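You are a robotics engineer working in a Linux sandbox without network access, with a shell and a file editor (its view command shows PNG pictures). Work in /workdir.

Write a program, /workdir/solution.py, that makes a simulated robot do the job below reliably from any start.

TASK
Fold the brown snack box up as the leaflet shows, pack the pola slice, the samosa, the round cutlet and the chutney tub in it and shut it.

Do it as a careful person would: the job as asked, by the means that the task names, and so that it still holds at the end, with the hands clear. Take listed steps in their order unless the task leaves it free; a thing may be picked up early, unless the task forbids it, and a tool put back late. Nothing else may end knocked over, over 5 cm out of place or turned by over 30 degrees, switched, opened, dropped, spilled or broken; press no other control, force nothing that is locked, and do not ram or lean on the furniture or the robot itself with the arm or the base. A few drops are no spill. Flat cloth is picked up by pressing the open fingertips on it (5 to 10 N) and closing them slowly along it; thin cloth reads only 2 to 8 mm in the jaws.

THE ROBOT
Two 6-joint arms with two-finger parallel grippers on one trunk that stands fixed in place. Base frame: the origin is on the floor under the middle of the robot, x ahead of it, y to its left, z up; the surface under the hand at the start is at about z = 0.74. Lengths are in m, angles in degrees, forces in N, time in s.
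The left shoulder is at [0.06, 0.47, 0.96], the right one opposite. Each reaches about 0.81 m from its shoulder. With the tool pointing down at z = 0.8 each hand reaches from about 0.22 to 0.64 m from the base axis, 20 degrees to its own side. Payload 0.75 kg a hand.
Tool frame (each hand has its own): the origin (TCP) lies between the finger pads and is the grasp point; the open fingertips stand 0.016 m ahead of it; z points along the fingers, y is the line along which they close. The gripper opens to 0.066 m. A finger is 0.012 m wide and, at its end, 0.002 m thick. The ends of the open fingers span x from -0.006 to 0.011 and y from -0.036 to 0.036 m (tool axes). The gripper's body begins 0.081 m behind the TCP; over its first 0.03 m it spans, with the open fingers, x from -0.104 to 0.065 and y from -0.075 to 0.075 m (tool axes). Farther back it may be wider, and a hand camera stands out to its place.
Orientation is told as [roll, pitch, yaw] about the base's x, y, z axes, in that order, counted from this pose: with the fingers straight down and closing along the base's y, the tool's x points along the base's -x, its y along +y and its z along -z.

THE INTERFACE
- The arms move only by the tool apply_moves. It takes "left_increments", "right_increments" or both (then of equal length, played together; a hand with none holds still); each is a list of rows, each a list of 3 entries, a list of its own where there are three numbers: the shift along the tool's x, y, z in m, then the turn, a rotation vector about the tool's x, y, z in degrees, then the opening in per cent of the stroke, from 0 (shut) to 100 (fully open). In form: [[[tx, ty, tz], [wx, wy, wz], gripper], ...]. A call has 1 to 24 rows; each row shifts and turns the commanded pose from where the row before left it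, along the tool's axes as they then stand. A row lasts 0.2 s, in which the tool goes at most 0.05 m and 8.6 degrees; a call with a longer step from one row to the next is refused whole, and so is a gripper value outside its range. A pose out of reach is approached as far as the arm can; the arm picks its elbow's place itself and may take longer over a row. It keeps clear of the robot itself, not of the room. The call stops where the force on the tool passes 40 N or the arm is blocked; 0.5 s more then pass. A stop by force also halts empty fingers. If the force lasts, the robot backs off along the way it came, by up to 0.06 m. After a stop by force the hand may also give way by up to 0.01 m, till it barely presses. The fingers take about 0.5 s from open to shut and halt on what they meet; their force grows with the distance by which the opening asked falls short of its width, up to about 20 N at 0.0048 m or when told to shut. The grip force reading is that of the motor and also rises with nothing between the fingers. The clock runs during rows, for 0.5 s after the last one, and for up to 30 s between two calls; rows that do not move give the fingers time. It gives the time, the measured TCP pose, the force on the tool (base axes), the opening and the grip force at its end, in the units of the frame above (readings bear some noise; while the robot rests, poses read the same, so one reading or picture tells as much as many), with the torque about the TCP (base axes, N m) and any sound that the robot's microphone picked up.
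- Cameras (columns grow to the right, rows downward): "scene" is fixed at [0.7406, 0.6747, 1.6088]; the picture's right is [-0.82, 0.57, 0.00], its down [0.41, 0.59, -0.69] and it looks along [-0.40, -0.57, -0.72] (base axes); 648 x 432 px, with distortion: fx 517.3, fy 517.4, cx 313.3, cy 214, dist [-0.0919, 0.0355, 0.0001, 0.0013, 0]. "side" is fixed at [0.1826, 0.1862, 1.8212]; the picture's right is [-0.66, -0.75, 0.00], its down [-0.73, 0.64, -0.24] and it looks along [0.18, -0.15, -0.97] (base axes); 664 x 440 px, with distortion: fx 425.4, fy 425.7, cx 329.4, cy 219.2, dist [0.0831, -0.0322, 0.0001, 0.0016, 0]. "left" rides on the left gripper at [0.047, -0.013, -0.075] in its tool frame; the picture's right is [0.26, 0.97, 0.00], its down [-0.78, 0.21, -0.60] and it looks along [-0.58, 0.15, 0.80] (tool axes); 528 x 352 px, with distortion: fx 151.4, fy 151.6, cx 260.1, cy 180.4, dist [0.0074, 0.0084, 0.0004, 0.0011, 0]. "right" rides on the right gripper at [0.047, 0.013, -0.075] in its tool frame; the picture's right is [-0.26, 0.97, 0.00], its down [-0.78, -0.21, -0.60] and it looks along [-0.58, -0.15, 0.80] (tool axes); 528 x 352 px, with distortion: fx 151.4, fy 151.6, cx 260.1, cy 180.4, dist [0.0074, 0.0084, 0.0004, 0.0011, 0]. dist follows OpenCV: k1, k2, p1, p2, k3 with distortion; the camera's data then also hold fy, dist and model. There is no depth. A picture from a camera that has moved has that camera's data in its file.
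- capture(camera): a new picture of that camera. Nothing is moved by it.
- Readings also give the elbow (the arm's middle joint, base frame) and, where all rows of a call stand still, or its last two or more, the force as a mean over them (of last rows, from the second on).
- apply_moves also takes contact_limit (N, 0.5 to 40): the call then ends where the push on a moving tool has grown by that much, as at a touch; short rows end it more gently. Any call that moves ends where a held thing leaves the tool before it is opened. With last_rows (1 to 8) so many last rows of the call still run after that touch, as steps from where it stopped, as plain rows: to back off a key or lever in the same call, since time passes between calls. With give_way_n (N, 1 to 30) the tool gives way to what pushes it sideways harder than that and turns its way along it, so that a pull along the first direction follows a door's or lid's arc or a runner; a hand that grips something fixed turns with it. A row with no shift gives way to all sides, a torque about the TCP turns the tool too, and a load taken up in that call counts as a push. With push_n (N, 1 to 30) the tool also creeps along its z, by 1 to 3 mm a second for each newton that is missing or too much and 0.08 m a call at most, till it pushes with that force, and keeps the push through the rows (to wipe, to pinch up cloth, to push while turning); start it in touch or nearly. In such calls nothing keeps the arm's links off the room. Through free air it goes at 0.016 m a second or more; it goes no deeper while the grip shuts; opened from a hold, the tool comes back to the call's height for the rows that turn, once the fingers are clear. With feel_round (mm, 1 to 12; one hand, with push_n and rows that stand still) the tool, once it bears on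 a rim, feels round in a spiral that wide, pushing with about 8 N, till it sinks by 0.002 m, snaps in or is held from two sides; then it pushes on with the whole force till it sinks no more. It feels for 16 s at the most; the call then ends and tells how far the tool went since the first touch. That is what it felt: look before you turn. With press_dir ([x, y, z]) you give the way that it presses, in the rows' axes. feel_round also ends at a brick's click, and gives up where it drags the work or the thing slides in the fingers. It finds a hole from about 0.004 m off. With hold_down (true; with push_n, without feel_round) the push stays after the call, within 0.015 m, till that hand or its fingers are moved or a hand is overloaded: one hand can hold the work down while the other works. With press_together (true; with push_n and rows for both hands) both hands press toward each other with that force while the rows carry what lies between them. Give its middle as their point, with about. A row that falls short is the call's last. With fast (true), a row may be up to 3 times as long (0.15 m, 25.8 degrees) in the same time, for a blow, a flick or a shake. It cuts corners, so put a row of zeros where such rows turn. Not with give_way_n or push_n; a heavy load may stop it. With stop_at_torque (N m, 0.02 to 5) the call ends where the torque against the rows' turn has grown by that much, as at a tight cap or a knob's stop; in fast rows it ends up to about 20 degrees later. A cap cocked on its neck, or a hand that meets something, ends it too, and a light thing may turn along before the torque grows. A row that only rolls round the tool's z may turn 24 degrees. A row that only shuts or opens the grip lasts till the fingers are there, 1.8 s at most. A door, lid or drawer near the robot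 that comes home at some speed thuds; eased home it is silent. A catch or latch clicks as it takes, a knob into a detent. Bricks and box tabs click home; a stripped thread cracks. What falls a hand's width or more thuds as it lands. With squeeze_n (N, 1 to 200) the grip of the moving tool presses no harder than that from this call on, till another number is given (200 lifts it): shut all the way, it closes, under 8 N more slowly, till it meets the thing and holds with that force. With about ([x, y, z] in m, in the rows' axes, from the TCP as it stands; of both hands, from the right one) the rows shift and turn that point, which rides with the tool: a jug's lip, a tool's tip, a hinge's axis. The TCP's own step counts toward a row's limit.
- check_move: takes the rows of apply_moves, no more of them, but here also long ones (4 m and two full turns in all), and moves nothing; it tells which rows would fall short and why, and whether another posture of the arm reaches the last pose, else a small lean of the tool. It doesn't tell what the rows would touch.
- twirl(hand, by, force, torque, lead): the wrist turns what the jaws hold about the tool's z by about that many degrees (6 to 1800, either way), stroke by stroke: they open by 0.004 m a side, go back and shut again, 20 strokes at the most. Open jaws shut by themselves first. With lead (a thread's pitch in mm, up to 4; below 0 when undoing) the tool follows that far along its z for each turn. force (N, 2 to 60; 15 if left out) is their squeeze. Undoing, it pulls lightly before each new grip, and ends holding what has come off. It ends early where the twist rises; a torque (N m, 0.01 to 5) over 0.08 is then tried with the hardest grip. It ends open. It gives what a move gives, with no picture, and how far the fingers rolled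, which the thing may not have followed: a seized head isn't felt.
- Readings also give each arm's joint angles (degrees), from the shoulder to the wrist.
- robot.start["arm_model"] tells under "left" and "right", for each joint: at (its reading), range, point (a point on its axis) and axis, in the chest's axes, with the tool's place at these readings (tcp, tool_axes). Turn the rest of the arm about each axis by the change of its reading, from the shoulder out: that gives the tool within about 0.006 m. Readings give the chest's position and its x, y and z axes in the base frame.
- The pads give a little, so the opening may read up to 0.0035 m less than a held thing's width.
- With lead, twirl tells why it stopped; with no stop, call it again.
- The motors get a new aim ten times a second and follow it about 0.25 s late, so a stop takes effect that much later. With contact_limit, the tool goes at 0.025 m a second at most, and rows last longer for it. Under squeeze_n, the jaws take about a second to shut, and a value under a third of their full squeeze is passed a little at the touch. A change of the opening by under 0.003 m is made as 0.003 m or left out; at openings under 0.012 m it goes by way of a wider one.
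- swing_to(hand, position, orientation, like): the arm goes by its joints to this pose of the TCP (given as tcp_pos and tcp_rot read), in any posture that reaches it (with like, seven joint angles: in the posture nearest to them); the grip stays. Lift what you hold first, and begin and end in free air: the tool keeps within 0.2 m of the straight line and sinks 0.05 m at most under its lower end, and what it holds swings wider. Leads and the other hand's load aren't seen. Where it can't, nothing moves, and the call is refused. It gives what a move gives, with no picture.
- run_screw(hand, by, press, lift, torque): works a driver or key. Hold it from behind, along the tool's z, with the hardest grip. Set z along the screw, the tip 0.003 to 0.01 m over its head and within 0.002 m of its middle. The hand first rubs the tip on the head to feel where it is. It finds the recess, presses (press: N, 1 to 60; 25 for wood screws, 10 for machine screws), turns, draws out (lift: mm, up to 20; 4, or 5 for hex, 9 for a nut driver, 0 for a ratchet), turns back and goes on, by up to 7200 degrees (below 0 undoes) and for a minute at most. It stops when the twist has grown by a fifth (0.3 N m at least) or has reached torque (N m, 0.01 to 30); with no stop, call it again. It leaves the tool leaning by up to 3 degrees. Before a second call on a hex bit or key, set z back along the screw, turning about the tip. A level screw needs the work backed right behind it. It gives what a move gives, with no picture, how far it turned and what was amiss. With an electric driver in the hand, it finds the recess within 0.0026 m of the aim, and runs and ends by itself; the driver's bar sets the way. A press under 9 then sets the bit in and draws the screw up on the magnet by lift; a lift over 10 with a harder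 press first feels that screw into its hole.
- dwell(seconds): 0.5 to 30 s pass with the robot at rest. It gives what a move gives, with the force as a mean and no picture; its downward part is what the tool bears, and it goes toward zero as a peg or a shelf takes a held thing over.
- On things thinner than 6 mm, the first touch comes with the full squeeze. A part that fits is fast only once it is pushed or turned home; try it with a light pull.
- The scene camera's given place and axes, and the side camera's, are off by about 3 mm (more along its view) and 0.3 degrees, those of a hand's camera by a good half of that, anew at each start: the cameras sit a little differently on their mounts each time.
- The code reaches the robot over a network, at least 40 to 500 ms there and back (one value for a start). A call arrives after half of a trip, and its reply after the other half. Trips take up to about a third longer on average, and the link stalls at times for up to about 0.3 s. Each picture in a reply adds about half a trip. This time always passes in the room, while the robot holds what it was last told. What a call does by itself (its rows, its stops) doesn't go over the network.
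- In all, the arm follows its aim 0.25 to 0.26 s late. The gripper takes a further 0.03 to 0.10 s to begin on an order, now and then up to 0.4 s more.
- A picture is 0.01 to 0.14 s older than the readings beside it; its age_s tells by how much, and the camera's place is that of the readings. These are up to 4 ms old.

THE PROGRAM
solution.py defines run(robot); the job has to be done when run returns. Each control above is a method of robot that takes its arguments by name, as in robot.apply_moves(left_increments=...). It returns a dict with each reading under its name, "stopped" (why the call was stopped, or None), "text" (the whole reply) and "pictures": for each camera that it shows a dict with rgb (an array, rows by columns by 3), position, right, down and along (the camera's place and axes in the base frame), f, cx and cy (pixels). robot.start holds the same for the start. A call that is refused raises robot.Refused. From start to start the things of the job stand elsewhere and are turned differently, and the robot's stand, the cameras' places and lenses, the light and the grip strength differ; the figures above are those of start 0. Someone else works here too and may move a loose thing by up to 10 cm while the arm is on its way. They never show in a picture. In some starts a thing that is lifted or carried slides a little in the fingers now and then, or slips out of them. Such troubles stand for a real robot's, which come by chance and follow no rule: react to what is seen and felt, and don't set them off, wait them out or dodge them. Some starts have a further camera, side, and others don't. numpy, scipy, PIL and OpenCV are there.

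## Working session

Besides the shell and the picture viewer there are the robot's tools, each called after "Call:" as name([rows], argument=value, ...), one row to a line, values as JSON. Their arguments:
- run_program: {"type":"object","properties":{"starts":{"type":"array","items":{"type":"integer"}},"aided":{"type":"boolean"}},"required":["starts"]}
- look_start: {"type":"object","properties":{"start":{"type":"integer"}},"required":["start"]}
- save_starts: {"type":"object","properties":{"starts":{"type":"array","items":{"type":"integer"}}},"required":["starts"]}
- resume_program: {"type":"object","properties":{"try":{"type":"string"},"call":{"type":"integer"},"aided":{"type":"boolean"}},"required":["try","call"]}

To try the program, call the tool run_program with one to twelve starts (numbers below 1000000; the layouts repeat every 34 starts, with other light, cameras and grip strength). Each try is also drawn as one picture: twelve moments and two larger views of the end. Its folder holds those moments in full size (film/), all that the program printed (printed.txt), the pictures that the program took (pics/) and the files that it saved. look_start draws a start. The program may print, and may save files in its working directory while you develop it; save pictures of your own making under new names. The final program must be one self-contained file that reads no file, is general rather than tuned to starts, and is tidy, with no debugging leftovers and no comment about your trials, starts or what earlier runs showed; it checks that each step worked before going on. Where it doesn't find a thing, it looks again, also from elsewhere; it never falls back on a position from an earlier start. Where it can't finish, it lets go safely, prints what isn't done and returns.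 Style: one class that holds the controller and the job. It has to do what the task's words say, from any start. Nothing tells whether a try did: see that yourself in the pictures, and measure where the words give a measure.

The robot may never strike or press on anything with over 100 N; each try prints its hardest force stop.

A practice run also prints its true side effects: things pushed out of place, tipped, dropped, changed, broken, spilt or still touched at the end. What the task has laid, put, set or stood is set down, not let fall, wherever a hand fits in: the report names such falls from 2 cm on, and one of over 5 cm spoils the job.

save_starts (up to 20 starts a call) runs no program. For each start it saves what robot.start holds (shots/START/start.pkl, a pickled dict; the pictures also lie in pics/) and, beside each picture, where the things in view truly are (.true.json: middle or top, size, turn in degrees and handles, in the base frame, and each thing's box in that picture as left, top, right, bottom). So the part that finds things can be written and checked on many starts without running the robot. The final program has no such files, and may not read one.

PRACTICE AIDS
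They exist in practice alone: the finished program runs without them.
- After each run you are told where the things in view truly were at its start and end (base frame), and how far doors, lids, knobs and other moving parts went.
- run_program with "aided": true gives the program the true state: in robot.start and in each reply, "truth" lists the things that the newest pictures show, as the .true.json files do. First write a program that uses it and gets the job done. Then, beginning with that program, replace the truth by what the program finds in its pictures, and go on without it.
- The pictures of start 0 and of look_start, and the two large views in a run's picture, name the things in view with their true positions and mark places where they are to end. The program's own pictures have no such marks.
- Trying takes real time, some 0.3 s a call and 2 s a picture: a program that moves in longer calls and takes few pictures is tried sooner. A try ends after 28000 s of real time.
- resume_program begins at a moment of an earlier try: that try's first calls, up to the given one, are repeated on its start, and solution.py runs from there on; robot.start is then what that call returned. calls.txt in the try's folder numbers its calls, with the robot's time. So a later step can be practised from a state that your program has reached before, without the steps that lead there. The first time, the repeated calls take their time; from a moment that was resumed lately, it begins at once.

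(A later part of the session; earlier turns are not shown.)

```bash
cd /workdir && cat src/d_control.py
```

```text
# ---------------------------------------------------------------- the job

OTHER = dict(left='right', right='left')
PARKED = dict(left=np.array([0.3, 0.6, 1.0]), right=np.array([0.3, -0.45, 1.0]))
CURLED = 113            # how far the tuck is folded as it goes in
LOCKED = dict({name: 89.6 for name in CREASES if 'side' in name or 'front' in name}, top=78.5, inner=100.5)
HALF_ROLLED = [dict(front=wall, top=min(0.6 * fold, 52), inner=max(0.4 * fold, fold - 52))
               for wall in range(20, 70, 4) for fold in range(28, 133, 8)]
ROLLED = [dict(front=wall, top=76, inner=102) for wall in (85, 89)]
LID_FOLDS = [dict(back=back, lid=lid) for back in range(7, 90, 8) for lid in np.arange(-2, 183 - back, 2.5) if lid < 110]
SPOTS = [(0.039, 0.041), (0.028, 0.03), (-0.041, 0.041), (0.041, -0.04), (-0.04, -0.04), (-0.05, 0.03), (0.03, -0.05),
         (-0.05, -0.05), (0, 0.045), (0.045, 0), (0, -0.045), (-0.045, 0), (0, 0)]

# For each stage: the least x of the box's middle, how far that must be from the table's edge, the range of its y, how
# far before it the table must be free, and points of the box with the hand that works there and its longest reach.
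STAGES = {
    'blank': (0.35, 0.05, (0.0, 0.24), 0, [('left', 0.0965, 0, 0.55)]),
    'sides': (0.4, 0.105, (0.0, 0.28), 0, [('left', 0.0965, -0.145, 0.575)]),
    'lifting': (0.365, 0.06, (0.0, 0.2), 0.2, [('right', 0, -0.1, 0.56), ('left', 0, 0.04, 0.58)]),
    'front': (0.365, 0.06, (0.0, 0.2), 0.16, [('right', 0, -0.1, 0.555), ('left', 0, 0.04, 0.58)]),
    'lid': (0.387, 0.1, (0.05, 0.2), 0, [('left', 0.11, 0.25, 0.54), ('right', 0, -0.01, 0.66)]),
    'packing': (0.375, 0.06, (0.02, 0.2), 0.125, [('right', 0.04, 0.04, 0.665), ('left', 0, 0.02, 0.6)]),
}


class Failure(Exception):
    """A step that could not be done."""


class BoxPacker:
    PARTS = dict(left=slice(BOX_SIZE, BOX_SIZE + 18), right=slice(BOX_SIZE + 18, BOX_SIZE + 36),
                 scene=slice(BOX_SIZE + 36, BOX_SIZE + 42), side=slice(BOX_SIZE + 42, BOX_SIZE + 48))

    def __init__(self, robot):
        self.robot = robot
        self.arms = {hand: make_arm(robot.start, hand) for hand in HANDS}
        self.fixed = {name: np.zeros(6) for name in ('scene', 'side') if name in robot.start['pictures']}
        self.doubt = np.diag(np.r_[np.zeros(BOX_SIZE), ARM_DOUBT, ARM_DOUBT, ([0.004] * 3 + [0.005] * 3) * 2] ** 2)
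        self.box = self.table_edge = self.room = self.trouble = None
        self.unsure = {}            # crease -> the folds that it may have by now
        self.packed = {}            # food -> its outline in the box's frame
        self.clicks, self.fallen = 0, False
        self.note(robot.start)
        for arm in self.arms.values():
            arm.aim = arm.q

    # ------------------------------------------------------------ moving

    def note(self, reply):
        self.reading = reply
        self.clicks += sum(line.count('click') for line in reply['text'].splitlines() if line.startswith('heard'))
        for hand, arm in self.arms.items():
            arm.q, _ = inverse(arm, np.array(reply[hand + '_tcp_pos']), from_rpy(reply[hand + '_tcp_rot']),
                               np.radians(reply[hand + '_joint angles'])[JOINTS])

    def pose(self, hand):
        """Where the tool is."""
        return true_pose(self.arms[hand], self.arms[hand].q)

    def aimed(self, hand):
        """Where the tool was last sent."""
        return true_pose(self.arms[hand], self.arms[hand].aim)

    def sync(self, hand):
        """Make the robot's commanded pose known again; the hand must be in free air."""
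        arm = self.arms[hand]
        p, R, _, _ = forward(arm, arm.q - give(arm, arm.q, np.zeros(6)))
        angles = Rotation.from_matrix(R @ DOWN).as_euler('xyz', degrees=True)
        self.note(self.robot.swing_to(hand=hand, position=p.tolist(), orientation=angles.tolist(),
                                      like=self.reading[hand + '_joint angles']))
        arm.command, arm.aim, arm.heading, arm.trim, arm.load = (p, R), arm.q, np.zeros(6), np.zeros(6), np.zeros(6)
        arm.adrift = False

    def rows_to(self, hand, q, opening, load):
        """Rows that bring the joints to q, with their friction and their give made up for."""
        arm = self.arms[hand]
        arm.heading = np.clip(arm.heading + (q - arm.aim) / np.radians(0.06), -1, 1)
        arm.aim, arm.opening, arm.load = q, opening, load
        p, R, _, _ = forward(arm, q - give(arm, q, load) + LAG * arm.heading + arm.trim)
        here, facing = arm.command
        twist = rotvec(facing.T @ R)
        count = int(max(np.linalg.norm(p - here) / 0.048, np.degrees(np.linalg.norm(twist)) / 8.4)) + 1
        arm.command = p, R
        return [[((facing @ spin(twist * i / count)).T @ (p - here) / count).tolist(),
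                 np.degrees(twist / count).tolist(), float(np.clip(100 * opening / STROKE, 0, 100))]
                for i in range(count)]

    def play(self, hand, rows, **options):
        for first in range(0, len(rows), 24):
            self.note(self.robot.apply_moves(**{hand + '_increments': rows[first:first + 24]}, **options))
            if self.reading['stopped'] or 'out of reach' in self.reading['text']:
                self.drop_commands()
                raise Failure(f'the {hand} arm was stopped')

    def drop_commands(self):
        """After a stop the robot goes on from where the tools are."""
        for hand, arm in self.arms.items():
            arm.command, arm.adrift, arm.opening = forward(arm, arm.q)[:2], True, self.reading[hand + '_opening']
            arm.aim, arm.heading, arm.trim, arm.load = arm.q, np.zeros(6), np.zeros(6), np.zeros(6)

    def path_rows(self, hand, stops, speed=0.15, rate=35):
        """Rows along straight lines through stops: dicts of p, R, opening and load, each kept if left out."""
        arm, rows = self.arms[hand], []
        before = dict(vars(arm))
        for stop in stops:
            (here, facing), load = self.aimed(hand), arm.load
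            p, R = stop.get('p', here), stop.get('R', facing)
            twist = rotvec(R @ facing.T)
            count = int(max(np.linalg.norm(p - here) / speed, np.degrees(np.linalg.norm(twist)) / rate) / 0.2) + 1
            count = max(count, stop.get('rows', 1))
            for t in np.arange(1, count + 1) / count:
                q, miss = joints_for(arm, here + t * (p - here), spin(t * twist) @ facing, arm.aim)
                if miss > 0.004:
                    vars(arm).update(before)
                    raise Failure(f'the {hand} arm cannot reach {np.round(p, 3)}')
                rows += self.rows_to(hand, q, stop.get('opening', arm.opening),
                                     load + t * (stop.get('load', load) - load))
        return rows

    def follow(self, hand, stops, speed=0.15, rate=35, **options):
        self.play(hand, self.path_rows(hand, stops, speed, rate), **options)

    def keep_on(self, hand, stop, via=(), speed=0.05, **options):
        """Go to a stop in touch with the card, also if that slips in the jaws, which ends the effort of both hands."""
        other = OTHER[hand]
        before = {each: dict(zip('pR', self.aimed(each)), load=arm.load, opening=arm.opening, rows=1 if via else 2)
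                  for each, arm in self.arms.items()}
        for tries_left in range(7, -1, -1):
            try:
                if self.arms[hand].adrift:
                    if before[other]['load'].any():
                        self.sync(other)
                        self.follow(other, [before[other]])
                    self.sync(hand)
                    via = via and [dict(load=before[hand]['load'], rows=2)]
                return self.follow(hand, [*via, {**before[hand], **stop}], speed, **options)
            except Failure:
                if not (tries_left and 'left the tool' in str(self.reading['stopped'])):
                    raise

    def headroom(self, p, least):
        """The height at which a tool over p is clear of the card and of all else that lies on the table."""
        if self.box is None:
            return TABLE + least
        card = card_points(self.box)
        off = np.maximum(np.linalg.norm(card[:, :2] - p[:2], axis=1) - 0.08, 0)
        return max(TABLE + least, (card[:, 2] - off).max() + 0.033)

    def above(self, hand, p, R, least):
        """The point over p that has headroom, drawn toward the shoulder as far as the reach demands."""
        arm = self.arms[hand]
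        high = np.r_[p[:2], max(p[2], self.headroom(p, least))]
        for _ in range(12):
            if high[0] < 0.3 or posture(arm, high, R, 12) is not None:
                break
            high = high + 0.005 * unit((arm.points[1] - high) * [1, 1, 0])
        return high

    def travel(self, hand, p, R, opening=None, least=0.085, level=False):
        """Go to a pose by the joints, over the top of everything; level keeps a load flat."""
        arm = self.arms[hand]
        goal = posture(arm, self.above(hand, p, R, least), R, 8)
        if goal is None:
            raise Failure(f'the {hand} arm cannot reach {np.round(p, 3)}')
        if not self.arms[OTHER[hand]].load.any() and abs(p[1]) < 0.4:
            self.park(OTHER[hand])
        here, facing = self.aimed(hand)
        rows = self.path_rows(hand, [dict(p=self.above(hand, here, facing, least), load=np.zeros(6))])
        if arm.adrift:
            self.play(hand, rows)
            self.sync(hand)
            rows = []
        start, arm.trim = arm.aim, np.zeros(6)
        count = int(np.degrees(abs(goal - start) / [4.5, 5, 6, 7, 7, 8]).max()) + 1
        for t in np.arange(1, count + 1) / count:
            q = start + t * (goal - start)
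            point, axes = true_pose(arm, q)
            point[2] = max(point[2], self.headroom(point, least))
            upright = spin(np.cross(axes @ unit(facing[2] + t * (R[2] - facing[2])), Z)) @ axes
            for wish in [upright] * level + [axes]:
                raised, miss = joints_for(arm, point, wish, q)
                if miss < 0.01:
                    q = raised
                    break
            rows += self.rows_to(hand, q, arm.opening if opening is None else opening, np.zeros(6))
        self.play(hand, rows)
        if np.linalg.norm(self.aimed(hand)[0] - p) > 0.001:
            self.follow(hand, [dict(p=p, R=R)])

    def park(self, hand):
        """Take a hand out of the other one's way and out of the cameras' sight of the box."""
        if np.linalg.norm(self.pose(hand)[0] - PARKED[hand]) > 0.03:
            self.travel(hand, PARKED[hand], DOWN, STROKE, 0.12)

    def settle(self, hand, within=0.0012, tries=4):
        """In free air, work off what the joints still miss of their aim."""
        arm = self.arms[hand]
        for _ in range(tries):
            miss = arm.aim - arm.q
            if np.linalg.norm(self.pose(hand)[0] - self.aimed(hand)[0]) < within and abs(miss).max() < 0.008:
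                break
            off = abs(miss) > np.radians(0.06)
            onward = off & (miss * arm.heading > 0)
            arm.trim = arm.trim + miss * np.where(onward, 1, 0.3 * off)
            arm.heading = np.where(off & ~onward, np.sign(miss), arm.heading)
            self.play(hand, self.rows_to(hand, arm.aim, arm.opening, arm.load))

    def give_in(self, hand):
        """In touch, accept the tool's place as it is, so that only the load asked for acts on it."""
        arm = self.arms[hand]
        off = np.r_[self.pose(hand)[0] - self.aimed(hand)[0], 0, 0, 0]
        arm.trim = arm.trim + np.linalg.solve(forward(arm, arm.q)[2], off)

    def style(self, hand, poses, leans=(0, 10, -10, 20, -20, 30, -30)):
        """The way round and the lean in which the arm goes most easily through poses(flip, lean), or None."""
        arm, costs = self.arms[hand], {}
        for lean in leans:
            if costs and abs(lean) > min(costs.values()):
                break
            for flip in (1, -1):
                path = poses(flip, lean)
                joints = track(arm, path)
                if joints is not None:
                    q = np.degrees(joints)
                    low = min((pose['p'] + HAND @ pose['R'].T)[:, 2].min() for pose in path) - TABLE
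                    costs[flip, lean] = (abs(lean) + 2 * max(0, 35 - q[:, 2].min()) + 2 * max(0, 22 - abs(q[:, 4]).min())
                                         + 500 * max(0, 0.04 - low) + 0.03 * abs(q[0, 5] - np.degrees(arm.aim[5]))
                                         + 0.02 * abs(q[:, 5]).max())
        return min(costs, key=costs.get, default=None)

    def let_go(self, hand, opening, rise=0.03):
        """Ease the grip, stop pressing, open the jaws and draw back along the fingers."""
        eased = min(opening, max(self.reading[hand + '_opening'] + 0.005, 0.012))
        p, R = self.aimed(hand)
        self.follow(hand, [dict(opening=eased, rows=3), dict(load=np.zeros(6)), dict(p=p - 0.004 * R[:, 2]),
                           dict(opening=opening, rows=2), dict(p=p - rise * R[:, 2])], speed=0.08, squeeze_n=200)

    def withdraw(self):
        """Let go of whatever the hands hold or press, and park them."""
        for hand in HANDS:
            for _ in range(3):
                try:
                    if np.linalg.norm(self.pose(hand)[0] - PARKED[hand]) > 0.03:
                        self.let_go(hand, min(STROKE, self.reading[hand + '_opening'] + 0.012), 0.025)
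                        self.arms[hand].laden = False
                        self.park(hand)
                    break
                except (Failure, self.robot.Refused):
                    self.drop_commands()

    # ------------------------------------------------------------ looking

    def picture(self, camera):
        return self.robot.capture(camera=camera)['pictures'][camera]

    def view(self, camera, picture=None):
        """A picture from where its camera is believed to be, and how that place follows from the errors."""
        picture = picture or self.picture(camera)
        follows = np.zeros((6, len(self.doubt)))
        if camera in self.fixed:
            view = make_view(picture)
            follows[:, self.PARTS[camera]] = np.eye(6)
            return dict(moved_view(view, view['position'], self.fixed[camera]), follows=follows)
        arm = self.arms[camera]
        view = make_view(picture, arm.mount, self.reading[camera + '_opening'], arm.laden)
        q, _ = inverse(arm, *view['tool'], arm.q)
        p, R = true_pose(arm, q)
        lever = R @ (arm.mount[0] + arm.error[12:15])
        stand, mount = np.eye(6), np.kron(np.eye(2), R)
        stand[:3, 3:], mount[:3, 3:] = -cross_matrix(p - arm.points[1]), cross_matrix(lever) @ R
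        follows[:, self.PARTS[camera]] = np.hstack([forward(arm, q + arm.error[:6])[2], stand, mount])
        return dict(view, position=p + lever, axes=arm.mount[1] @ (R @ spin(arm.error[15:])).T, tool=(p, R),
                    follows=follows)

    def fit(self, views, box, shift, twist, reaches, unsure=()):
        """One fit of the box, from a guess that may be off by shift (m) and twist (degrees)."""
        worked = {name for folds in self.unsure.values() for name in folds[0]}
        creases = [(4 if name in worked else 1.2) * (abs(box[name]) > 0.5 and name not in unsure) for name in CREASES]
        loose = np.r_[shift, shift, 0, 0, 0, np.radians([twist] + creases), np.zeros(len(self.doubt) - BOX_SIZE)]
        doubt = self.doubt + np.diag(loose ** 2)
        follows = np.vstack([np.eye(BOX_SIZE, len(doubt))] + [view['follows'] for view in views])
        jitter = np.concatenate([[1e-6] * BOX_SIZE] + [[0.0002] * 3 + [0.0003] * 3 if view['tool'] is None
                                                       else [0.0007] * 3 + [0.003] * 3 for view in views])
        prior = follows @ doubt @ follows.T + np.diag(jitter ** 2)
        state, posterior, support = fit_box(box, views, prior, reaches, unsure)
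        gain = np.linalg.solve(prior, follows @ doubt).T
        change = gain @ state
        found, visible = np.sum(list(support.values()), 0)
        seen = [moved_view(view, pivot(view), motion) for view, motion in zip(views, state[BOX_SIZE:].reshape(-1, 6))]
        return SimpleNamespace(box=moved_box(box, change), change=change, support=support, views=seen, found=found,
                               doubt=doubt - gain @ (prior - posterior) @ gain.T, share=found / max(visible, 60))

    def accept(self, fit):
        self.box, self.doubt = fit.box, (fit.doubt + fit.doubt.T) / 2
        self.doubt[6:BOX_SIZE] = self.doubt[:, 6:BOX_SIZE] = 0
        for hand, arm in self.arms.items():
            arm.error = arm.error + fit.change[self.PARTS[hand]]
        for name in self.fixed:
            self.fixed[name] = self.fixed[name] + fit.change[self.PARTS[name]]

    def look(self, *cameras, lost=False, **pictures):
        """Find the box anew and measure the creases that have been worked on; returns how far it had moved."""
        views, before = [self.view(camera, pictures.get(camera)) for camera in cameras], self.box
        fit = self.fit(views, before, 0.006, 2, (16, 12, 8, 5, 3, 3), self.unsure)
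        if lost or fit.share < 0.6:
            views += [self.view(camera) for camera in self.fixed if camera not in cameras]
            guesses = [before] + [search_box(some, before, before['p'] - 0.15, before['p'] + 0.15,
                                             yaw_of(before['R']) + np.arange(-40, 41, 4))
                                  for some in (views, views[-len(self.fixed):])]
            fit = max((self.fit(views, guess, 0.012, 4, (20, 16, 12, 8, 5, 3, 3), self.unsure) for guess in guesses),
                      key=lambda fit: fit.share)
        self.check(fit)
        share = fit.share
        if self.unsure:
            box = dict(fit.box)
            for name in sorted(self.unsure, key=CREASES.index):
                box.update(max(self.unsure[name], key=lambda folds: fold_score(fit.views, dict(box, **folds), name)))
            fit = self.fit(views, box, 0.004, 1.5, (5, 3, 3))
        if max(share, fit.share) < 0.45:
            raise Failure('the box is not to be made out')
        self.accept(fit)
        self.unsure = {}
        return np.linalg.norm(self.box['p'] - before['p']) + 0.1 * np.linalg.norm(rotvec(self.box['R'] @ before['R'].T))

    def may_be(self, name, low, high, step=3):
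        """Have the next look measure a crease between these angles."""
        self.unsure[name] = [{name: angle} for angle in np.arange(low, high + 1, step)]

    def approach(self, hand, pose, opening=STROKE):
        """Hover at a pose and look from there; what was planned holds only if the box is still about where it was."""
        self.travel(hand, pose['p'], pose['R'], opening)
        if self.look(hand) > 0.025:
            raise Failure('the box has moved')

    def view_from(self, hand, point, height, yaw=0, roll=0):
        """Go over a point to look at it, with the tool leaning and drawn toward the shoulder as far as it must."""
        outward = unit((point - self.arms[hand].points[1]) * [1, 1, 0])
        heading = turn(outward, roll) @ turn(Z, np.degrees(np.arctan2(outward[1], outward[0])) + yaw) @ DOWN
        for lean, short in [(lean, 0) for lean in (0, 10, 20, 30)] + [(35, 0.02 * n) for n in range(12)]:
            R = turn(np.cross(outward, Z), lean) @ heading
            p = point - short * outward - height * R[:, 2]
            p[2] = max(p[2], self.headroom(p, 0.085))
            if posture(self.arms[hand], p, R, 25) is not None:
                break
        self.travel(hand, p, R, STROKE)

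    def at(self, *point):
        """A point of the box's frame (m, z from the table) in the base frame."""
        return self.box['p'] + self.box['R'] @ (np.array(point) - CARD / 2 * Z)

    # ------------------------------------------------------------ the work place

    def survey(self):
        """Find the blank, learn from it how the arms truly stand, and map the table."""
        for hand in HANDS:
            self.sync(hand)
            self.park(hand)
        views = [self.view(camera) for camera in self.fixed]
        self.find_blank(views)
        for hand, middle in (('right', -0.13), ('left', 0.02)):
            for height, yaw, roll in ((0.16, 0, 0), (0.12, -65, 15), (0.12, 60, -15), (0.1, -25, -5)):
                self.view_from(hand, self.at(0, middle, 0), height, yaw, roll)
                picture, doubt = self.picture(hand), self.doubt
                self.accept(self.fit([self.view(hand, picture)], self.box, 0, 0, (25, 25, 25, 16, 16, 12, 8, 5, 3)))
                self.doubt = doubt
                fit = self.fit([self.view(hand, picture)], self.box, 0, 0, (8, 5, 3, 3))
                self.check(fit)
                if fit.share < 0.4:
                    raise Failure('the blank is not to be made out')
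                self.accept(fit)
                views += fit.views
        for yaw in (-50, 50):
            self.view_from('left', np.array([0.4, 0.5, TABLE]), 0.2, yaw)
            views.append(self.view('left'))
        self.table_edge, self.room = map_table(views, self.box)

    def find_blank(self, views):
        for _ in range(2):
            guess = search_box(views, flat_box(0, 0, 0), (0.2, -0.3), (0.75, 0.5), range(-180, 180, 4))
            fit = self.fit(views, guess, 0.01, 3, (8, 8, 5, 3, 3))
            self.check(fit)
            if fit.share > 0.5:
                return self.accept(fit)
            self.view_from('left', np.array([0.4, 0.15, TABLE]), 0.28)
            views = [self.view(camera) for camera in ('left', *self.fixed)]
        raise Failure('the blank is not to be seen')

    def place_box(self, stage, exactly=False):
        """Slide the box, unless it already lies well, to where the hands reach the points of a stage of the work."""
        nearest, support, span, free, reaches = STAGES[stage]
        outline = np.r_[(card_points(self.box)[::4] - self.box['p']) @ self.box['R'], [(-0.02, -free, 0), (0.02, -free, 0)]]
        flat = max(self.box['near side'], self.box['far side']) < 60
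        pressed = 'reach' in str(self.trouble)
        slack = (0.045 if flat else 0.015) / (4 if exactly or pressed else 1)

        def cost(places, yaw):
            points, R = places[:, None] + outline @ turn(Z, yaw).T, turn(Z, yaw)[:2, :2]
            overhang = np.minimum(points[..., 2] - TABLE, 0.02) * (points[..., 1] < places[:, 1:2])
            crowded = (0.008 if pressed else 0.02) - self.room(points) - overhang
            terms = [10 * crowded.max(1), 3 * (nearest - places[:, 0]), 5 * (self.table_edge + support - places[:, 0]),
                     span[0] - places[:, 1], places[:, 1] - span[1]]
            for hand, x, y, most in reaches:
                reach = np.linalg.norm(places[:, :2] + R @ [x, y] - self.arms[hand].points[1, :2], axis=1)
                terms.append((reach - most) * (4 if pressed else 1))
            return np.maximum(terms, 0).sum(0)

        for _ in range(4):
            here, yaw = self.box['p'], yaw_of(self.box['R'])
            places = np.array([(x, y, here[2]) for x in np.arange(0.3, 0.56, 0.005) for y in np.arange(-0.06, 0.36, 0.005)])
            costs = cost(places, yaw * flat)
            snug = np.max([cost(places + step, yaw * flat) for step in (0.01 * X, -0.01 * X, 0.012 * Y, -0.012 * Y)], 0)
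            best = np.argmin(costs + 0.3 * snug + 0.01 * np.linalg.norm(places - here, axis=1))
            if (flat or abs(yaw) < 7) and cost(here[None], yaw)[0] < costs[best] + slack:
                return
            self.trace('left', f'place {stage} {I(places[best][:2] * 1000)} {costs[best]:.3f} now {cost(here[None], yaw)[0]:.3f}')
            self.lift_off('left')
            (self.drag_blank if flat else self.shift_box)(places[best])

    def drag_blank(self, place):
        """Wipe the flat blank toward a place with the fingertips, which it follows by a little over half."""
        def pose(share, flip, lean, up=0.0, force=0.0):
            point = self.at(0, y, CARD + up) + (share / 0.6 - 1 / 3) * shift
            return pressing(tip_at(point, jaws_across(crease_frame(self.box, 'back'), 0, flip, lean)), point, -force * Z)

        shift = (place - self.box['p']) * min(1, 0.11 / np.linalg.norm(place - self.box['p']))
        for y in (0.03, 0.12, 0.22):
            style = self.style('left', lambda *style: [pose(0, *style, 0.07), pose(0, *style), pose(1, *style)], (0, 15, -15))
            if style:
                break
        else:
            raise Failure('the blank is out of reach')
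        self.approach('left', pose(0, *style, 0.07))
        self.follow('left', [pose(0, *style, 0.008)], speed=0.08)
        self.follow('left', [pose(0, *style), dict(pose(0, *style, force=11), rows=3), pose(1, *style, force=11)], speed=0.05)
        self.lift_off('left')
        self.box['p'] = self.box['p'] + shift
        self.look('left', lost=True)

    def shift_box(self, place):
        """Take a standing wall by its faces and slide the box to another place, square to the table."""
        def grip(share, flip, lean, height=0.022):
            box = dict(self.box, p=self.box['p'] + share * (place - self.box['p']),
                       R=turn(Z, (1 - share) * yaw_of(self.box['R'])))
            crease = crease_frame(box, name, along)
            out = -0.003 if name == 'front' else 0.008 / np.tan(np.radians(box[name]))
            return tip_at(in_plane(crease, out, height), jaws_across(crease, 0, flip, lean))

        for hand, name, along in (('left', 'near side', 0), ('left', 'far side', 0), ('left', 'far side', -0.06),
                                  ('left', 'near side', 0.06), ('right', 'front', 0), ('right', 'near side', -0.05)):
            style = self.box[name] >= 60 and self.style(hand, lambda *style: [
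                grip(0, *style, 0.07), grip(0, *style), grip(0.5, *style), grip(1, *style), grip(1, *style, 0.07)],
                (0, 10, -10, 20, -20))
            if style:
                break
        else:
            raise Failure('no wall of the box is within reach')
        self.approach(hand, grip(0, *style, 0.07), 0.05)
        self.follow(hand, [grip(0, *style, 0.055), grip(0, *style), dict(opening=0, rows=4)], speed=0.08, squeeze_n=12)
        self.trace(hand, f'grip {name} {along} {style}')
        if self.reading[hand + '_opening'] > 0.001:
            self.follow(hand, [grip(share, *style) for share in (0.25, 0.5, 0.75, 1)] + [dict(rows=2)], speed=0.08, rate=15)
            self.box.update(p=place, R=np.eye(3))
        self.let_go(hand, 0.04, 0.05)
        self.look(hand)
```

```bash
cd /workdir && cat src/e_fold.py
```

```text
    # ------------------------------------------------------------ folding flaps that lie on the table

    def bearing(self, hand):
        """How hard the tool reads to press down."""
        return self.reading[hand + '_wrist_force'][2]

    def flap_way(self, name):
        """The place along a crease, the style and the most tilt with which the left hand can rock its flap, or None."""
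        back = -np.sign(PANELS[name]['axis'][1]) * (-1 if 'side' in name else 0)
        for most in (42, 37, 32):
            for along in dict.fromkeys((0.0, 0.035 * back, 0.07 * back)):
                crease = crease_frame(self.box, name, along)
                style = crease.hinge[0] > self.table_edge - 0.003 and self.style('left', lambda flip, lean: [
                    tip_at(in_plane(crease, out, up), jaws_across(crease, tilt, flip, lean))
                    for out, up, tilt in ((crease.length - 0.029, 0.06, -3), (crease.length - 0.029, 0, -3),
                                          (0.012, 0.015, most), (-0.003, 0, most))],
                    (0, 10, -10) if along != 0.07 * back else (0, 10, -10, 20, -20, 30, -30))
                if style:
                    return along, style, most
        return None

    def fold_flap(self, name, goal, least, stage):
        """Rock a flap up and curl it over to the goal, until it stays at the least angle."""
        for count in range(12):
            standing = stage == 'blank' and self.box[name] >= 60
            stage = 'sides' if standing else stage
            if count == 0 or standing or self.box['p'][0] < self.table_edge + 0.035:
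                self.place_box(stage)
            if self.flap_way(name) is None:
                self.place_box(stage, True)
            way = self.flap_way(name)
            if way is None:
                raise Failure(f'the {name} is out of reach')
            crease = crease_frame(self.box, name, way[0])
            out = max(crease.length * np.cos(np.radians(crease.angle)) - 0.029, -0.012)
            self.approach('left', tip_at(in_plane(crease, out, 0.066), jaws_across(crease, 0, *way[1])))
            angle = self.box[name]
            if angle < least:
                self.may_be(name, max(angle - 6, 0), 72 if angle < 29 else 105)
                if angle < 29:
                    self.rock(name, *way, goal, (0, 0.4, -0.3)[count % 3])
                elif self.curl(name, way[0], goal):
                    goal = min(goal + 4, 170)
                self.look('left', *self.fixed)
            if self.box[name] >= least:
                return
        raise Failure(f'the {name} does not stay up')

    def unhook(self, crease, flip, pose):
        """Open the jaws about the fingertip that stands on the card, as pose(tilt, opening, force) has it, and lift off."""
        hand = 'left'
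        for _ in range(3):
            with contextlib.suppress(Failure):
                if self.arms[hand].adrift:
                    self.sync(hand)
                across, width = flip * self.aimed(hand)[1][:, 1], min(self.reading[hand + '_opening'] + 0.002, STROKE)
                tilt = np.degrees(np.arctan2(across @ crease.up, across @ crease.out))
                self.follow(hand, [dict(pose(tilt + t * (min(tilt, 20) - tilt), width + t * (STROKE - width), 12),
                                        opening=width + (t - 0.125) * (STROKE - width)) for t in np.linspace(0, 1, 9)[1:]]
                            + [dict(opening=STROKE)], squeeze_n=200)
                break
        p, _ = self.aimed(hand)
        self.follow(hand, [dict(load=np.zeros(6)), dict(p=p + 0.01 * Z), dict(p=p + 0.055 * Z)], speed=0.08)
        self.trace(hand, 'off')

    def rock(self, name, along, style, most, goal, nudge):
        """With one finger pressing at the crease, shut the other on the flap's edge and rock both inward.

        A low flap follows by friction, for which the outer finger must reach down to the table and the arm
        pushes inward as well; a higher one slides into the jaws."""
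        hand, (flip, lean), crease = 'left', style, crease_frame(self.box, name, along)
        edge = (in_plane(crease, crease.length, -CARD / 2, crease.angle) - crease.hinge) @ crease.out
        press, push, inset, least = (27, 8, 0.004, edge - 0.012) if crease.angle < 12 else (22, 0, 0.002, 0)
        least = max(least, crease.length * np.cos(np.radians(goal)))
        level = nudge - np.degrees(0.0028 / (edge + inset)) if crease.angle < 4 else -3

        def pose(tilt, opening, force, push=0.0, outward=0.008):
            point = in_plane(crease, -inset, CARD / 2)
            return pressing(tip_at(point, jaws_across(crease, tilt, flip, lean), -flip * opening / 2),
                            point + outward * crease.out, -force * Z - push * crease.out)

        start, wide = pose(level, edge + inset, 0), min(STROKE, edge + inset + 0.01)
        self.follow(hand, [dict(start, p=start['p'] + 0.006 * Z, opening=wide)], speed=0.08)
        self.settle(hand)
        with contextlib.suppress(Failure):
            self.follow(hand, [start, dict(pose(level, edge + inset, 7, 0, 0.02), rows=2),
                               dict(opening=edge + inset, rows=3)], speed=0.03)
            self.trace(hand, f'touch {along} {style} {most} {level:.1f}')
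            self.give_in(hand)
            force = 7
            for _ in range(2):
                force = min(press, force + min(11, 30 - self.bearing(hand)))
                self.follow(hand, [dict(load=pose(level, edge, force)['load'], rows=2)])
                self.trace(hand, f'press {force:.0f}')
            self.follow(hand, [dict(opening=least, rows=4 if push else 6),
                               dict(load=pose(level, edge, force, push)['load'], rows=2)], squeeze_n=8 if push else 15)
            self.trace(hand, f'pinch {np.degrees(np.arcsin(flip * self.pose(hand)[1][2, 1])):.1f}')
            width = self.reading[hand + '_opening'] + 0.002
            most = np.clip(goal - max(25, np.degrees(np.arccos(min(1, (width - inset) / crease.length)))), level + 1, most)
            self.follow(hand, [dict(rows=1)] + [pose(tilt, width, force - max(tilt - 15, 0) / 5, push)
                                                for tilt in np.linspace(level, most, 10)[1:]] + [dict(rows=3)], squeeze_n=15)
            self.trace(hand, 'rock')
        self.unhook(crease, flip, pose)

    def curl(self, name, along, goal):
        """With one finger standing well inside a raised flap, lift and push it over with the other.

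        Returns whether the jaws could get as far as the goal from the flap's present angle."""
        hand, crease = 'left', crease_frame(self.box, name, along)

        def pose(flip, lean, tilt, opening, force=0.0, grip=0.0, push=0.0):
            stand = pressing(tip_at(point, jaws_across(crease, tilt, flip, lean), -flip * opening / 2), point, -force * Z)
            outer = point + opening * turn(crease.axis, tilt) @ crease.out
            shove = pressing(stand, outer, -push * (Z + 0.3 * crease.out))['load'] - pressing(stand, point, -push * Z)['load']
            return dict(stand, load=stand['load'] + shove, opening=opening - grip)

        for most in (33, 28, 23, 18):
            inset, way = curl_plan(crease.length, crease.angle, most, goal)
            point = in_plane(crease, -inset, CARD / 2)
            style = self.style(hand, lambda *style: [pose(*style, way[0, 1], STROKE), pose(*style, *way[len(way) // 2, 1:]),
                                                     pose(*style, *way[-1, 1:])])
            if style:
                break
        else:
            raise Failure(f'the {name} is out of reach')
        start = pose(*style, way[0, 1], STROKE)
        self.travel(hand, start['p'] + 0.006 * Z, start['R'], STROKE, 0.08)
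        self.settle(hand)
        reached = False
        with contextlib.suppress(Failure):
            self.follow(hand, [start, dict(pose(*style, way[0, 1], STROKE, 16), rows=3)], speed=0.03)
            force = 23 + np.clip(19 - self.bearing(hand), -10, 8)
            self.trace(hand, f'anchor {inset * 1000:.0f} {style} {most} {force:.0f}')
            self.follow(hand, [dict(pose(*style, way[0, 1], STROKE, force), rows=2)])
            for part in np.array_split(way, min(5, len(way))):
                stops = [pose(*style, tilt, width, force, np.interp(fold, [50, 90], [0.004, 0.0025]),
                              np.interp(fold, [115, 150], [0, 12])) for fold, tilt, width in part]
                self.keep_on(hand, stops[-1], stops[:-1], 0.15, rate=25,
                             squeeze_n=11 if part[-1, 0] < 75 else 16 if part[-1, 0] < 130 else 200)
                force = min(32, force + 0.7 * ((20 if part[-1, 0] < 105 else 22) - self.bearing(hand)))
                self.trace(hand, f'curl {I(part[-1] * [1, 1, 1000])} {force:.0f}')
            self.follow(hand, [dict(rows=14)])
            self.trace(hand, 'dwell')
            reached = way[-1, 0] > goal - 1
            self.follow(hand, [dict(load=pose(*style, *way[-1, 1:], 7)['load'], rows=2)])
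        self.unhook(crease, style[0], functools.partial(pose, *style))
        return reached

    # ------------------------------------------------------------ ears and front wall

    def turn_ear(self, name, goal):
        """Take an ear by its faces and turn it about its upright crease to this angle and back."""
        hand, side = 'left', PANELS[name]['parent']

        def grip(fold, flip, lean, depth=0.0, force=0.0):
            crease = crease_frame(dict(self.box, **{side: 87}) if self.box[name] < 45 else self.box, name)
            down = -crease.axis * np.sign(crease.axis[2])
            across = turn(crease.axis, fold) @ crease.up
            along = turn(across, lean) @ down
            R = np.array([np.cross(flip * across, along), flip * across, along]).T
            return pressing(tip_at(in_plane(crease, 0.045, 0, fold) + depth * down, R), crease.hinge, force * down)

        style = self.style(hand, lambda *style: [grip(fold, *style) for fold in np.linspace(self.box[name], goal, 5)],
                           (0, 6, -6, 12, -12))
        if style is None:
            raise Failure(f'the {name} is out of reach')
        self.may_be(name, self.box[name] - 45, self.box[name] + 9)
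        self.approach(hand, grip(self.box[name], *style, -0.045), 0.04)
        angle = self.box[name]
        self.may_be(name, angle - 6, 111)
        self.follow(hand, [grip(angle, *style, -0.035), grip(angle, *style), dict(opening=0, rows=4)], speed=0.08,
                    squeeze_n=200)
        self.trace(hand, f'grip {style}')
        if self.reading[hand + '_opening'] > 0.001:
            self.may_be(name, 45, 111)
            self.follow(hand, [grip(fold, *style, 0, 4) for fold in np.linspace(angle, goal, 2 + int((goal - angle) / 8))]
                        + [dict(rows=15)], rate=45)
            self.trace(hand, f'ear {goal:.0f}')
            self.follow(hand, [grip(fold, *style, 0, 4) for fold in np.linspace(goal, goal * 0.6, 7)[1:]], rate=45)
        self.let_go(hand, 0.03, 0.05)
        self.follow(hand, [dict(opening=STROKE, rows=3)])
        self.look(hand)

    def hold_down(self, hand, y, force):
        """Press on the base with both fingers, leaning away from the other hand, and stay there."""
        def pose(flip, lean, up=0.0):
            return tip_at(self.at(0, y, CARD + up), jaws_across(crease_frame(self.box, 'near side'), 0, flip, lean))

        style = next(style for style in ((1, 32), (1, -32), (-1, 32), (-1, -32))
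                     if pose(*style)['R'][2, 0] > 0 and (pose(*style)['R'][1, 2] < 0) == (hand == 'left'))
        self.approach(hand, pose(*style, 0.07), 0.04)
        self.follow(hand, [pose(*style, 0.01)], speed=0.1)
        self.follow(hand, [pose(*style), dict(pressing(pose(*style), self.at(0, y, CARD), -force * Z), rows=3)], speed=0.04)
        self.trace(hand, 'hold')

    def lift_off(self, hand):
        """Take a hand that presses on something back along its fingers."""
        p, R = self.aimed(hand)
        if self.arms[hand].load.any():
            self.follow(hand, [dict(load=np.zeros(6), rows=2), dict(p=p - 0.03 * R[:, 2]), dict(p=p - 0.09 * R[:, 2])],
                        speed=0.1)

    def lift_front(self):
        """Lift the front wall with one fingertip: first by the edge of its flange, then from deeper under that."""
        def stroke(style, wall, depth, force=0.0, off=0.0, up=0.0):
            crease, inner = crease_frame(self.box, 'front'), self.box['inner'] + 4.5 * force
            R, t = panel_frames(dict(self.box, front=wall, top=2.5 * force, inner=inner))['inner']
            down = -turn(crease.axis, max(70, wall + 2.5 * force + inner)) @ crease.out
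            point = t + R @ [0, -0.2025, -CARD / 2] + depth * down + off * crease.out + up * Z
            return dict(pressing(tip_at(point, jaws_across(crease, -20, *style), style[0] * STROKE / 2), point,
                                 force * turn(crease.axis, 30) @ R[:, 2]), opening=STROKE)

        def way(*style):
            wall = self.box['front']
            return ([stroke(style, wall, reach, 0, 0.012, up) for up in (0.07, 0.02, 0)]
                    + [stroke(style, wall, reach), dict(stroke(style, wall, reach, 1.5), rows=3)]
                    + [stroke(style, angle, reach, 3.5) for angle in np.linspace(wall, 42, 5)[1:]]
                    + [stroke(style, 28, reach, 1.5), stroke(style, 24, reach, 0, 0.01),
                       stroke(style, 20, reach, 0, 0.02, 0.02), stroke(style, 20, deep, 0, 0.018)]
                    + [stroke(style, angle, deep, min(3.5, (angle - 20) / 6)) for angle in np.linspace(20, 88, 8)])

        hand, deep = 'right', 0.022
        reach = np.clip(0.0465 * np.sin(np.radians(self.box['front'] + self.box['inner'])) - 0.002, 0.006, 0.014)
        style = self.style(hand, way)
        if style is None:
            raise Failure('the front wall is out of reach')
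        self.approach(hand, way(*style)[0])
        stops = way(*style)
        self.may_be('front', 0, 60, 2)
        self.follow(hand, stops[1:3], speed=0.08)
        self.settle(hand)
        self.trace(hand, f'under {style} {reach * 1000:.0f}')
        self.follow(hand, stops[3:13], speed=0.06)
        self.trace(hand, 'deep')
        self.follow(hand, stops[13:] + [dict(rows=10)], speed=0.06)
        self.trace(hand, 'lifted')
        self.follow(hand, [stroke(style, 70, deep, 1.5), stroke(style, 50, 0.016), stroke(style, 50, 0.016, 0, 0.012),
                           stroke(style, 50, 0.016, 0, 0.012, 0.04)], speed=0.1)
        self.trace(hand, 'off')
        self.look(hand)

    def crease_top(self, depth=0.005, last=(15, 103)):
        """Clamp the flange together with the narrow top of the front wall, and bend the crease below that."""
        def grip(wall, slope, flip, lean, out=0.0, opening=CARD, effort=0.0):
            crease = crease_frame(self.box, 'front')
            hinge, way = in_plane(crease, 0.048, 0, wall), turn(crease.axis, slope) @ crease.out
            pose = tip_at(hinge + out * way, jaws_across(crease, slope - 90, flip, lean), flip * min(opening - CARD, 0.04) / 2)
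            bend = effort * 0.27
            force = (np.clip(0.007 * (wall - start), -0.25, 0.25) - bend) / 0.048 * turn(crease.axis, wall) @ crease.up
            return dict(pose, load=pressing(pose, hinge, force)['load'] + np.r_[0, 0, 0, bend * crease.axis], opening=opening)

        hand, start = 'right', self.box['front']
        slope = start + self.box['inner']
        style = self.style(hand, lambda *style: [grip(start, slope, *style, 0.065), grip(start, slope, *style),
                                                 grip(*last, *style)])
        if style is None:
            raise Failure('the front wall is out of reach')
        self.approach(hand, grip(start, slope, *style, 0.065, STROKE))
        self.unsure['front'] = [dict(front=wall, top=top) for wall in range(15, 61, 3) for top in range(0, 67, 6)]
        self.follow(hand, [grip(start, slope, *style, -depth, STROKE)], speed=0.08)
        self.settle(hand)
        self.trace(hand, f'around {style}')
        self.follow(hand, [grip(start, slope, *style, -depth, opening) for opening in np.linspace(0.043, CARD, 7)]
                    + [dict(opening=0, rows=3)], squeeze_n=200)
        self.trace(hand, 'clamp')
        for part in np.array_split(np.linspace(0, 1, 13)[1:], 6):
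            self.follow(hand, [dict(grip(start + t * t * (last[0] - start), slope + t * (last[1] - slope), *style,
                                         -depth * (1 - t), CARD, min(1, 5 * t)), opening=0) for t in part], speed=0.05)
            self.trace(hand, f'lower {part[-1]:.2f}')
        self.follow(hand, [dict(rows=12)])
        self.trace(hand, 'dwell')
        self.follow(hand, [dict(grip(40, 100, *style), opening=0)], speed=0.05)
        self.let_go(hand, STROKE, 0.065)
        self.trace(hand, 'off')
        self.look(hand)

    def roll_front(self):
        """Push the front wall up by its flange and fold that in over the ears.

        A first stroke close to the wall bends the crease below the narrow top, a second one that of the flange."""
        def on_flange(wall, top, inner, lever):
            R, t = panel_frames(dict(self.box, front=wall, top=top, inner=inner))['inner']
            return t + R @ [0, -0.156 - lever, -CARD / 2], R[:, 2]

        def raised(share, flip, lean, off=0.0, up=0.0):
            """The inner fingertip on the flange, this far on the way to the upright wall."""
            crease, wall = crease_frame(self.box, 'front'), self.box['front']
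            point, normal = on_flange(wall + share * (89 - wall), 45 + 13 * share, free() - 45 + 6 * share, 0.019)
            point, tool = point - off * normal + up * Z, jaws_across(crease, np.interp(share, [0.3, 0.7], [-26, -34]), flip, lean)
            return dict(pressing(tip_at(point, tool, -flip * 0.027), point, 5 * share * turn(crease.axis, -20) @ normal),
                        opening=0.054)

        def rolled(total, lever, force, flip, lean):
            """The inner fingertip on the flange, folded this far from the upright wall, and the outer one propping that."""
            crease, top = crease_frame(self.box, 'front'), np.interp(total, [80, 125], [60, 92])
            inner, normal = on_flange(89, top, total - top, lever)
            span = in_plane(crease, min(0.038, (inner - crease.hinge)[2]), -CARD / 2, 89) - inner
            tilt = max(-34, np.degrees(np.arctan2(span[2], span @ crease.out)))
            opening = np.linalg.norm(span) + np.interp(total, [122, 130], [0.003, 0])
            pose = tip_at(inner, jaws_across(crease, tilt, flip, lean), -flip * opening / 2)
            prop = max(2.5, (0.24 - np.cross(inner - crease.hinge, force * normal) @ crease.axis) / 0.038)
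            load = (pressing(pose, inner, force * normal)['load']
                    + pressing(pose, in_plane(crease, 0, 0.038), -prop * crease.out)['load'])
            return dict(pose, load=load, opening=opening - 0.0025)

        def free():
            return self.box['top'] + self.box['inner']

        def way(*style):
            first = np.linspace(min(free() + 28, 125), np.clip(free() + 62, 122, 146), 4)
            second = np.linspace(np.clip(free() + 30, 90, 125), 146, 7)
            return ([raised(0, *style, 0.01, up) for up in (0.03, 0)]
                    + [raised(share, *style) for share in np.linspace(0, 0.8, 6)]
                    + [rolled(min(free() + 16, 120), 0.021, 3, *style)] + [rolled(total, 0.023, 8, *style) for total in first]
                    + [rolled(second[0], lever, 3, *style) for lever in (0.025, 0.036)]
                    + [rolled(total, 0.037, np.interp(total, [135, 155], [6, 0]), *style) for total in second[1:]])

        hand = 'right'
        style = self.style(hand, lambda *style: way(*style) + [self.astride_front(8, *style), self.astride_front(0, *style),
                                                               self.astride_front(0, *style, 0.06)])
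        if style is None:
            raise Failure('the front wall is out of reach')
        self.approach(hand, way(*style)[0])
        stops = way(*style)
        self.unsure['front'] = HALF_ROLLED
        self.follow(hand, stops[1:2], speed=0.08)
        self.settle(hand)
        for stop in stops[2:]:
            self.keep_on(hand, stop, squeeze_n=200)
            self.trace(hand, f'roll {stop["opening"] * 1000:.0f}')
            if (self.pose(hand)[0] - stop['p']) @ crease_frame(self.box, 'front').out > 0.011:
                break
        else:
            self.seat_tabs(style)
        self.follow(hand, [dict(opening=max(0.03, self.reading[hand + '_opening'] + 0.008), rows=3),
                           self.astride_front(0, *style), dict(self.astride_front(0, *style, 0.02), opening=STROKE),
                           self.astride_front(0, *style, 0.06)], speed=0.08)
        self.trace(hand, 'off')
        if self.clicks:
            self.box, self.unsure = dict(self.box, **LOCKED), {}
        self.look(hand)

    def astride_front(self, tilt, flip, lean, up=0.0):
        """The jaws on both sides of the rolled front wall, tilted inward."""
        crease = crease_frame(self.box, 'front')
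        R = jaws_across(crease, tilt, flip, lean)
        return dict(tip_at(in_plane(crease, -0.0045, 0.033 + up) + 0.015 * R[:, 2], R), load=np.zeros(6))

    def seat_tabs(self, style):
        """Pinch the rolled wall shut and rock the jaws: outward eases its tabs over the base, inward drags them down.

        Once the tabs have caught, the wall no longer springs apart under a light grip."""
        def work(*stops, squeeze=200):
            for stop in stops:
                self.keep_on(hand, dict(stop, load=load), squeeze_n=squeeze)
                self.trace(hand, 'pinch')
            return self.reading[hand + '_opening']

        hand, load = 'right', np.zeros(6)
        inward, outward = (dict(self.astride_front(tilt, *style), rows=6) for tilt in (8, -3))
        for _ in range(8):
            width = work(dict(inward, opening=0.024, rows=3), dict(opening=0, rows=3), outward)
            too_high = self.pose(hand)[0][2] - self.aimed(hand)[0][2]
            load = load - np.r_[np.clip(700 * too_high, 0, 4) * Z, 0, 0, 0]
            if width < 0.006:
                return
            if width < 0.011:
                self.unsure['front'] = HALF_ROLLED + ROLLED
                work(inward)
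                if self.clicks or work(dict(opening=0.022, rows=3), dict(opening=0, rows=6), squeeze=3) < 0.0115:
                    return

    def press_front(self):
        """Press on the top of the rolled front wall till its tabs click."""
        def above(height, flip, lean):
            return tip_at(in_plane(crease_frame(self.box, 'front'), -0.004, height),
                          jaws_across(crease_frame(self.box, 'near side'), 0, flip, lean))

        hand = 'right'
        style = self.style(hand, lambda *style: [above(0.085, *style), above(0.045, *style)], (0, 6, -6))
        if style is None:
            raise Failure('the front wall is out of reach')
        self.approach(hand, above(0.085, *style))
        self.follow(hand, [above(0.057, *style)], speed=0.06)
        self.settle(hand)
        self.follow(hand, [above(0.0505, *style)], speed=0.03)
        height, force = self.pose(hand)[0][2], 6.0
        for _ in range(9):
            if self.clicks > 1 or self.bearing(hand) > 29 or self.pose(hand)[0][2] < height - 0.007:
                break
            self.follow(hand, [dict(load=np.r_[-force * Z, 0, 0, 0], rows=3)])
            self.trace(hand, f'bear {force:.0f}')
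            force += min(7, 31 - self.bearing(hand))
        self.follow(hand, [dict(load=np.zeros(6), rows=2), above(0.085, *style)], speed=0.08)
```

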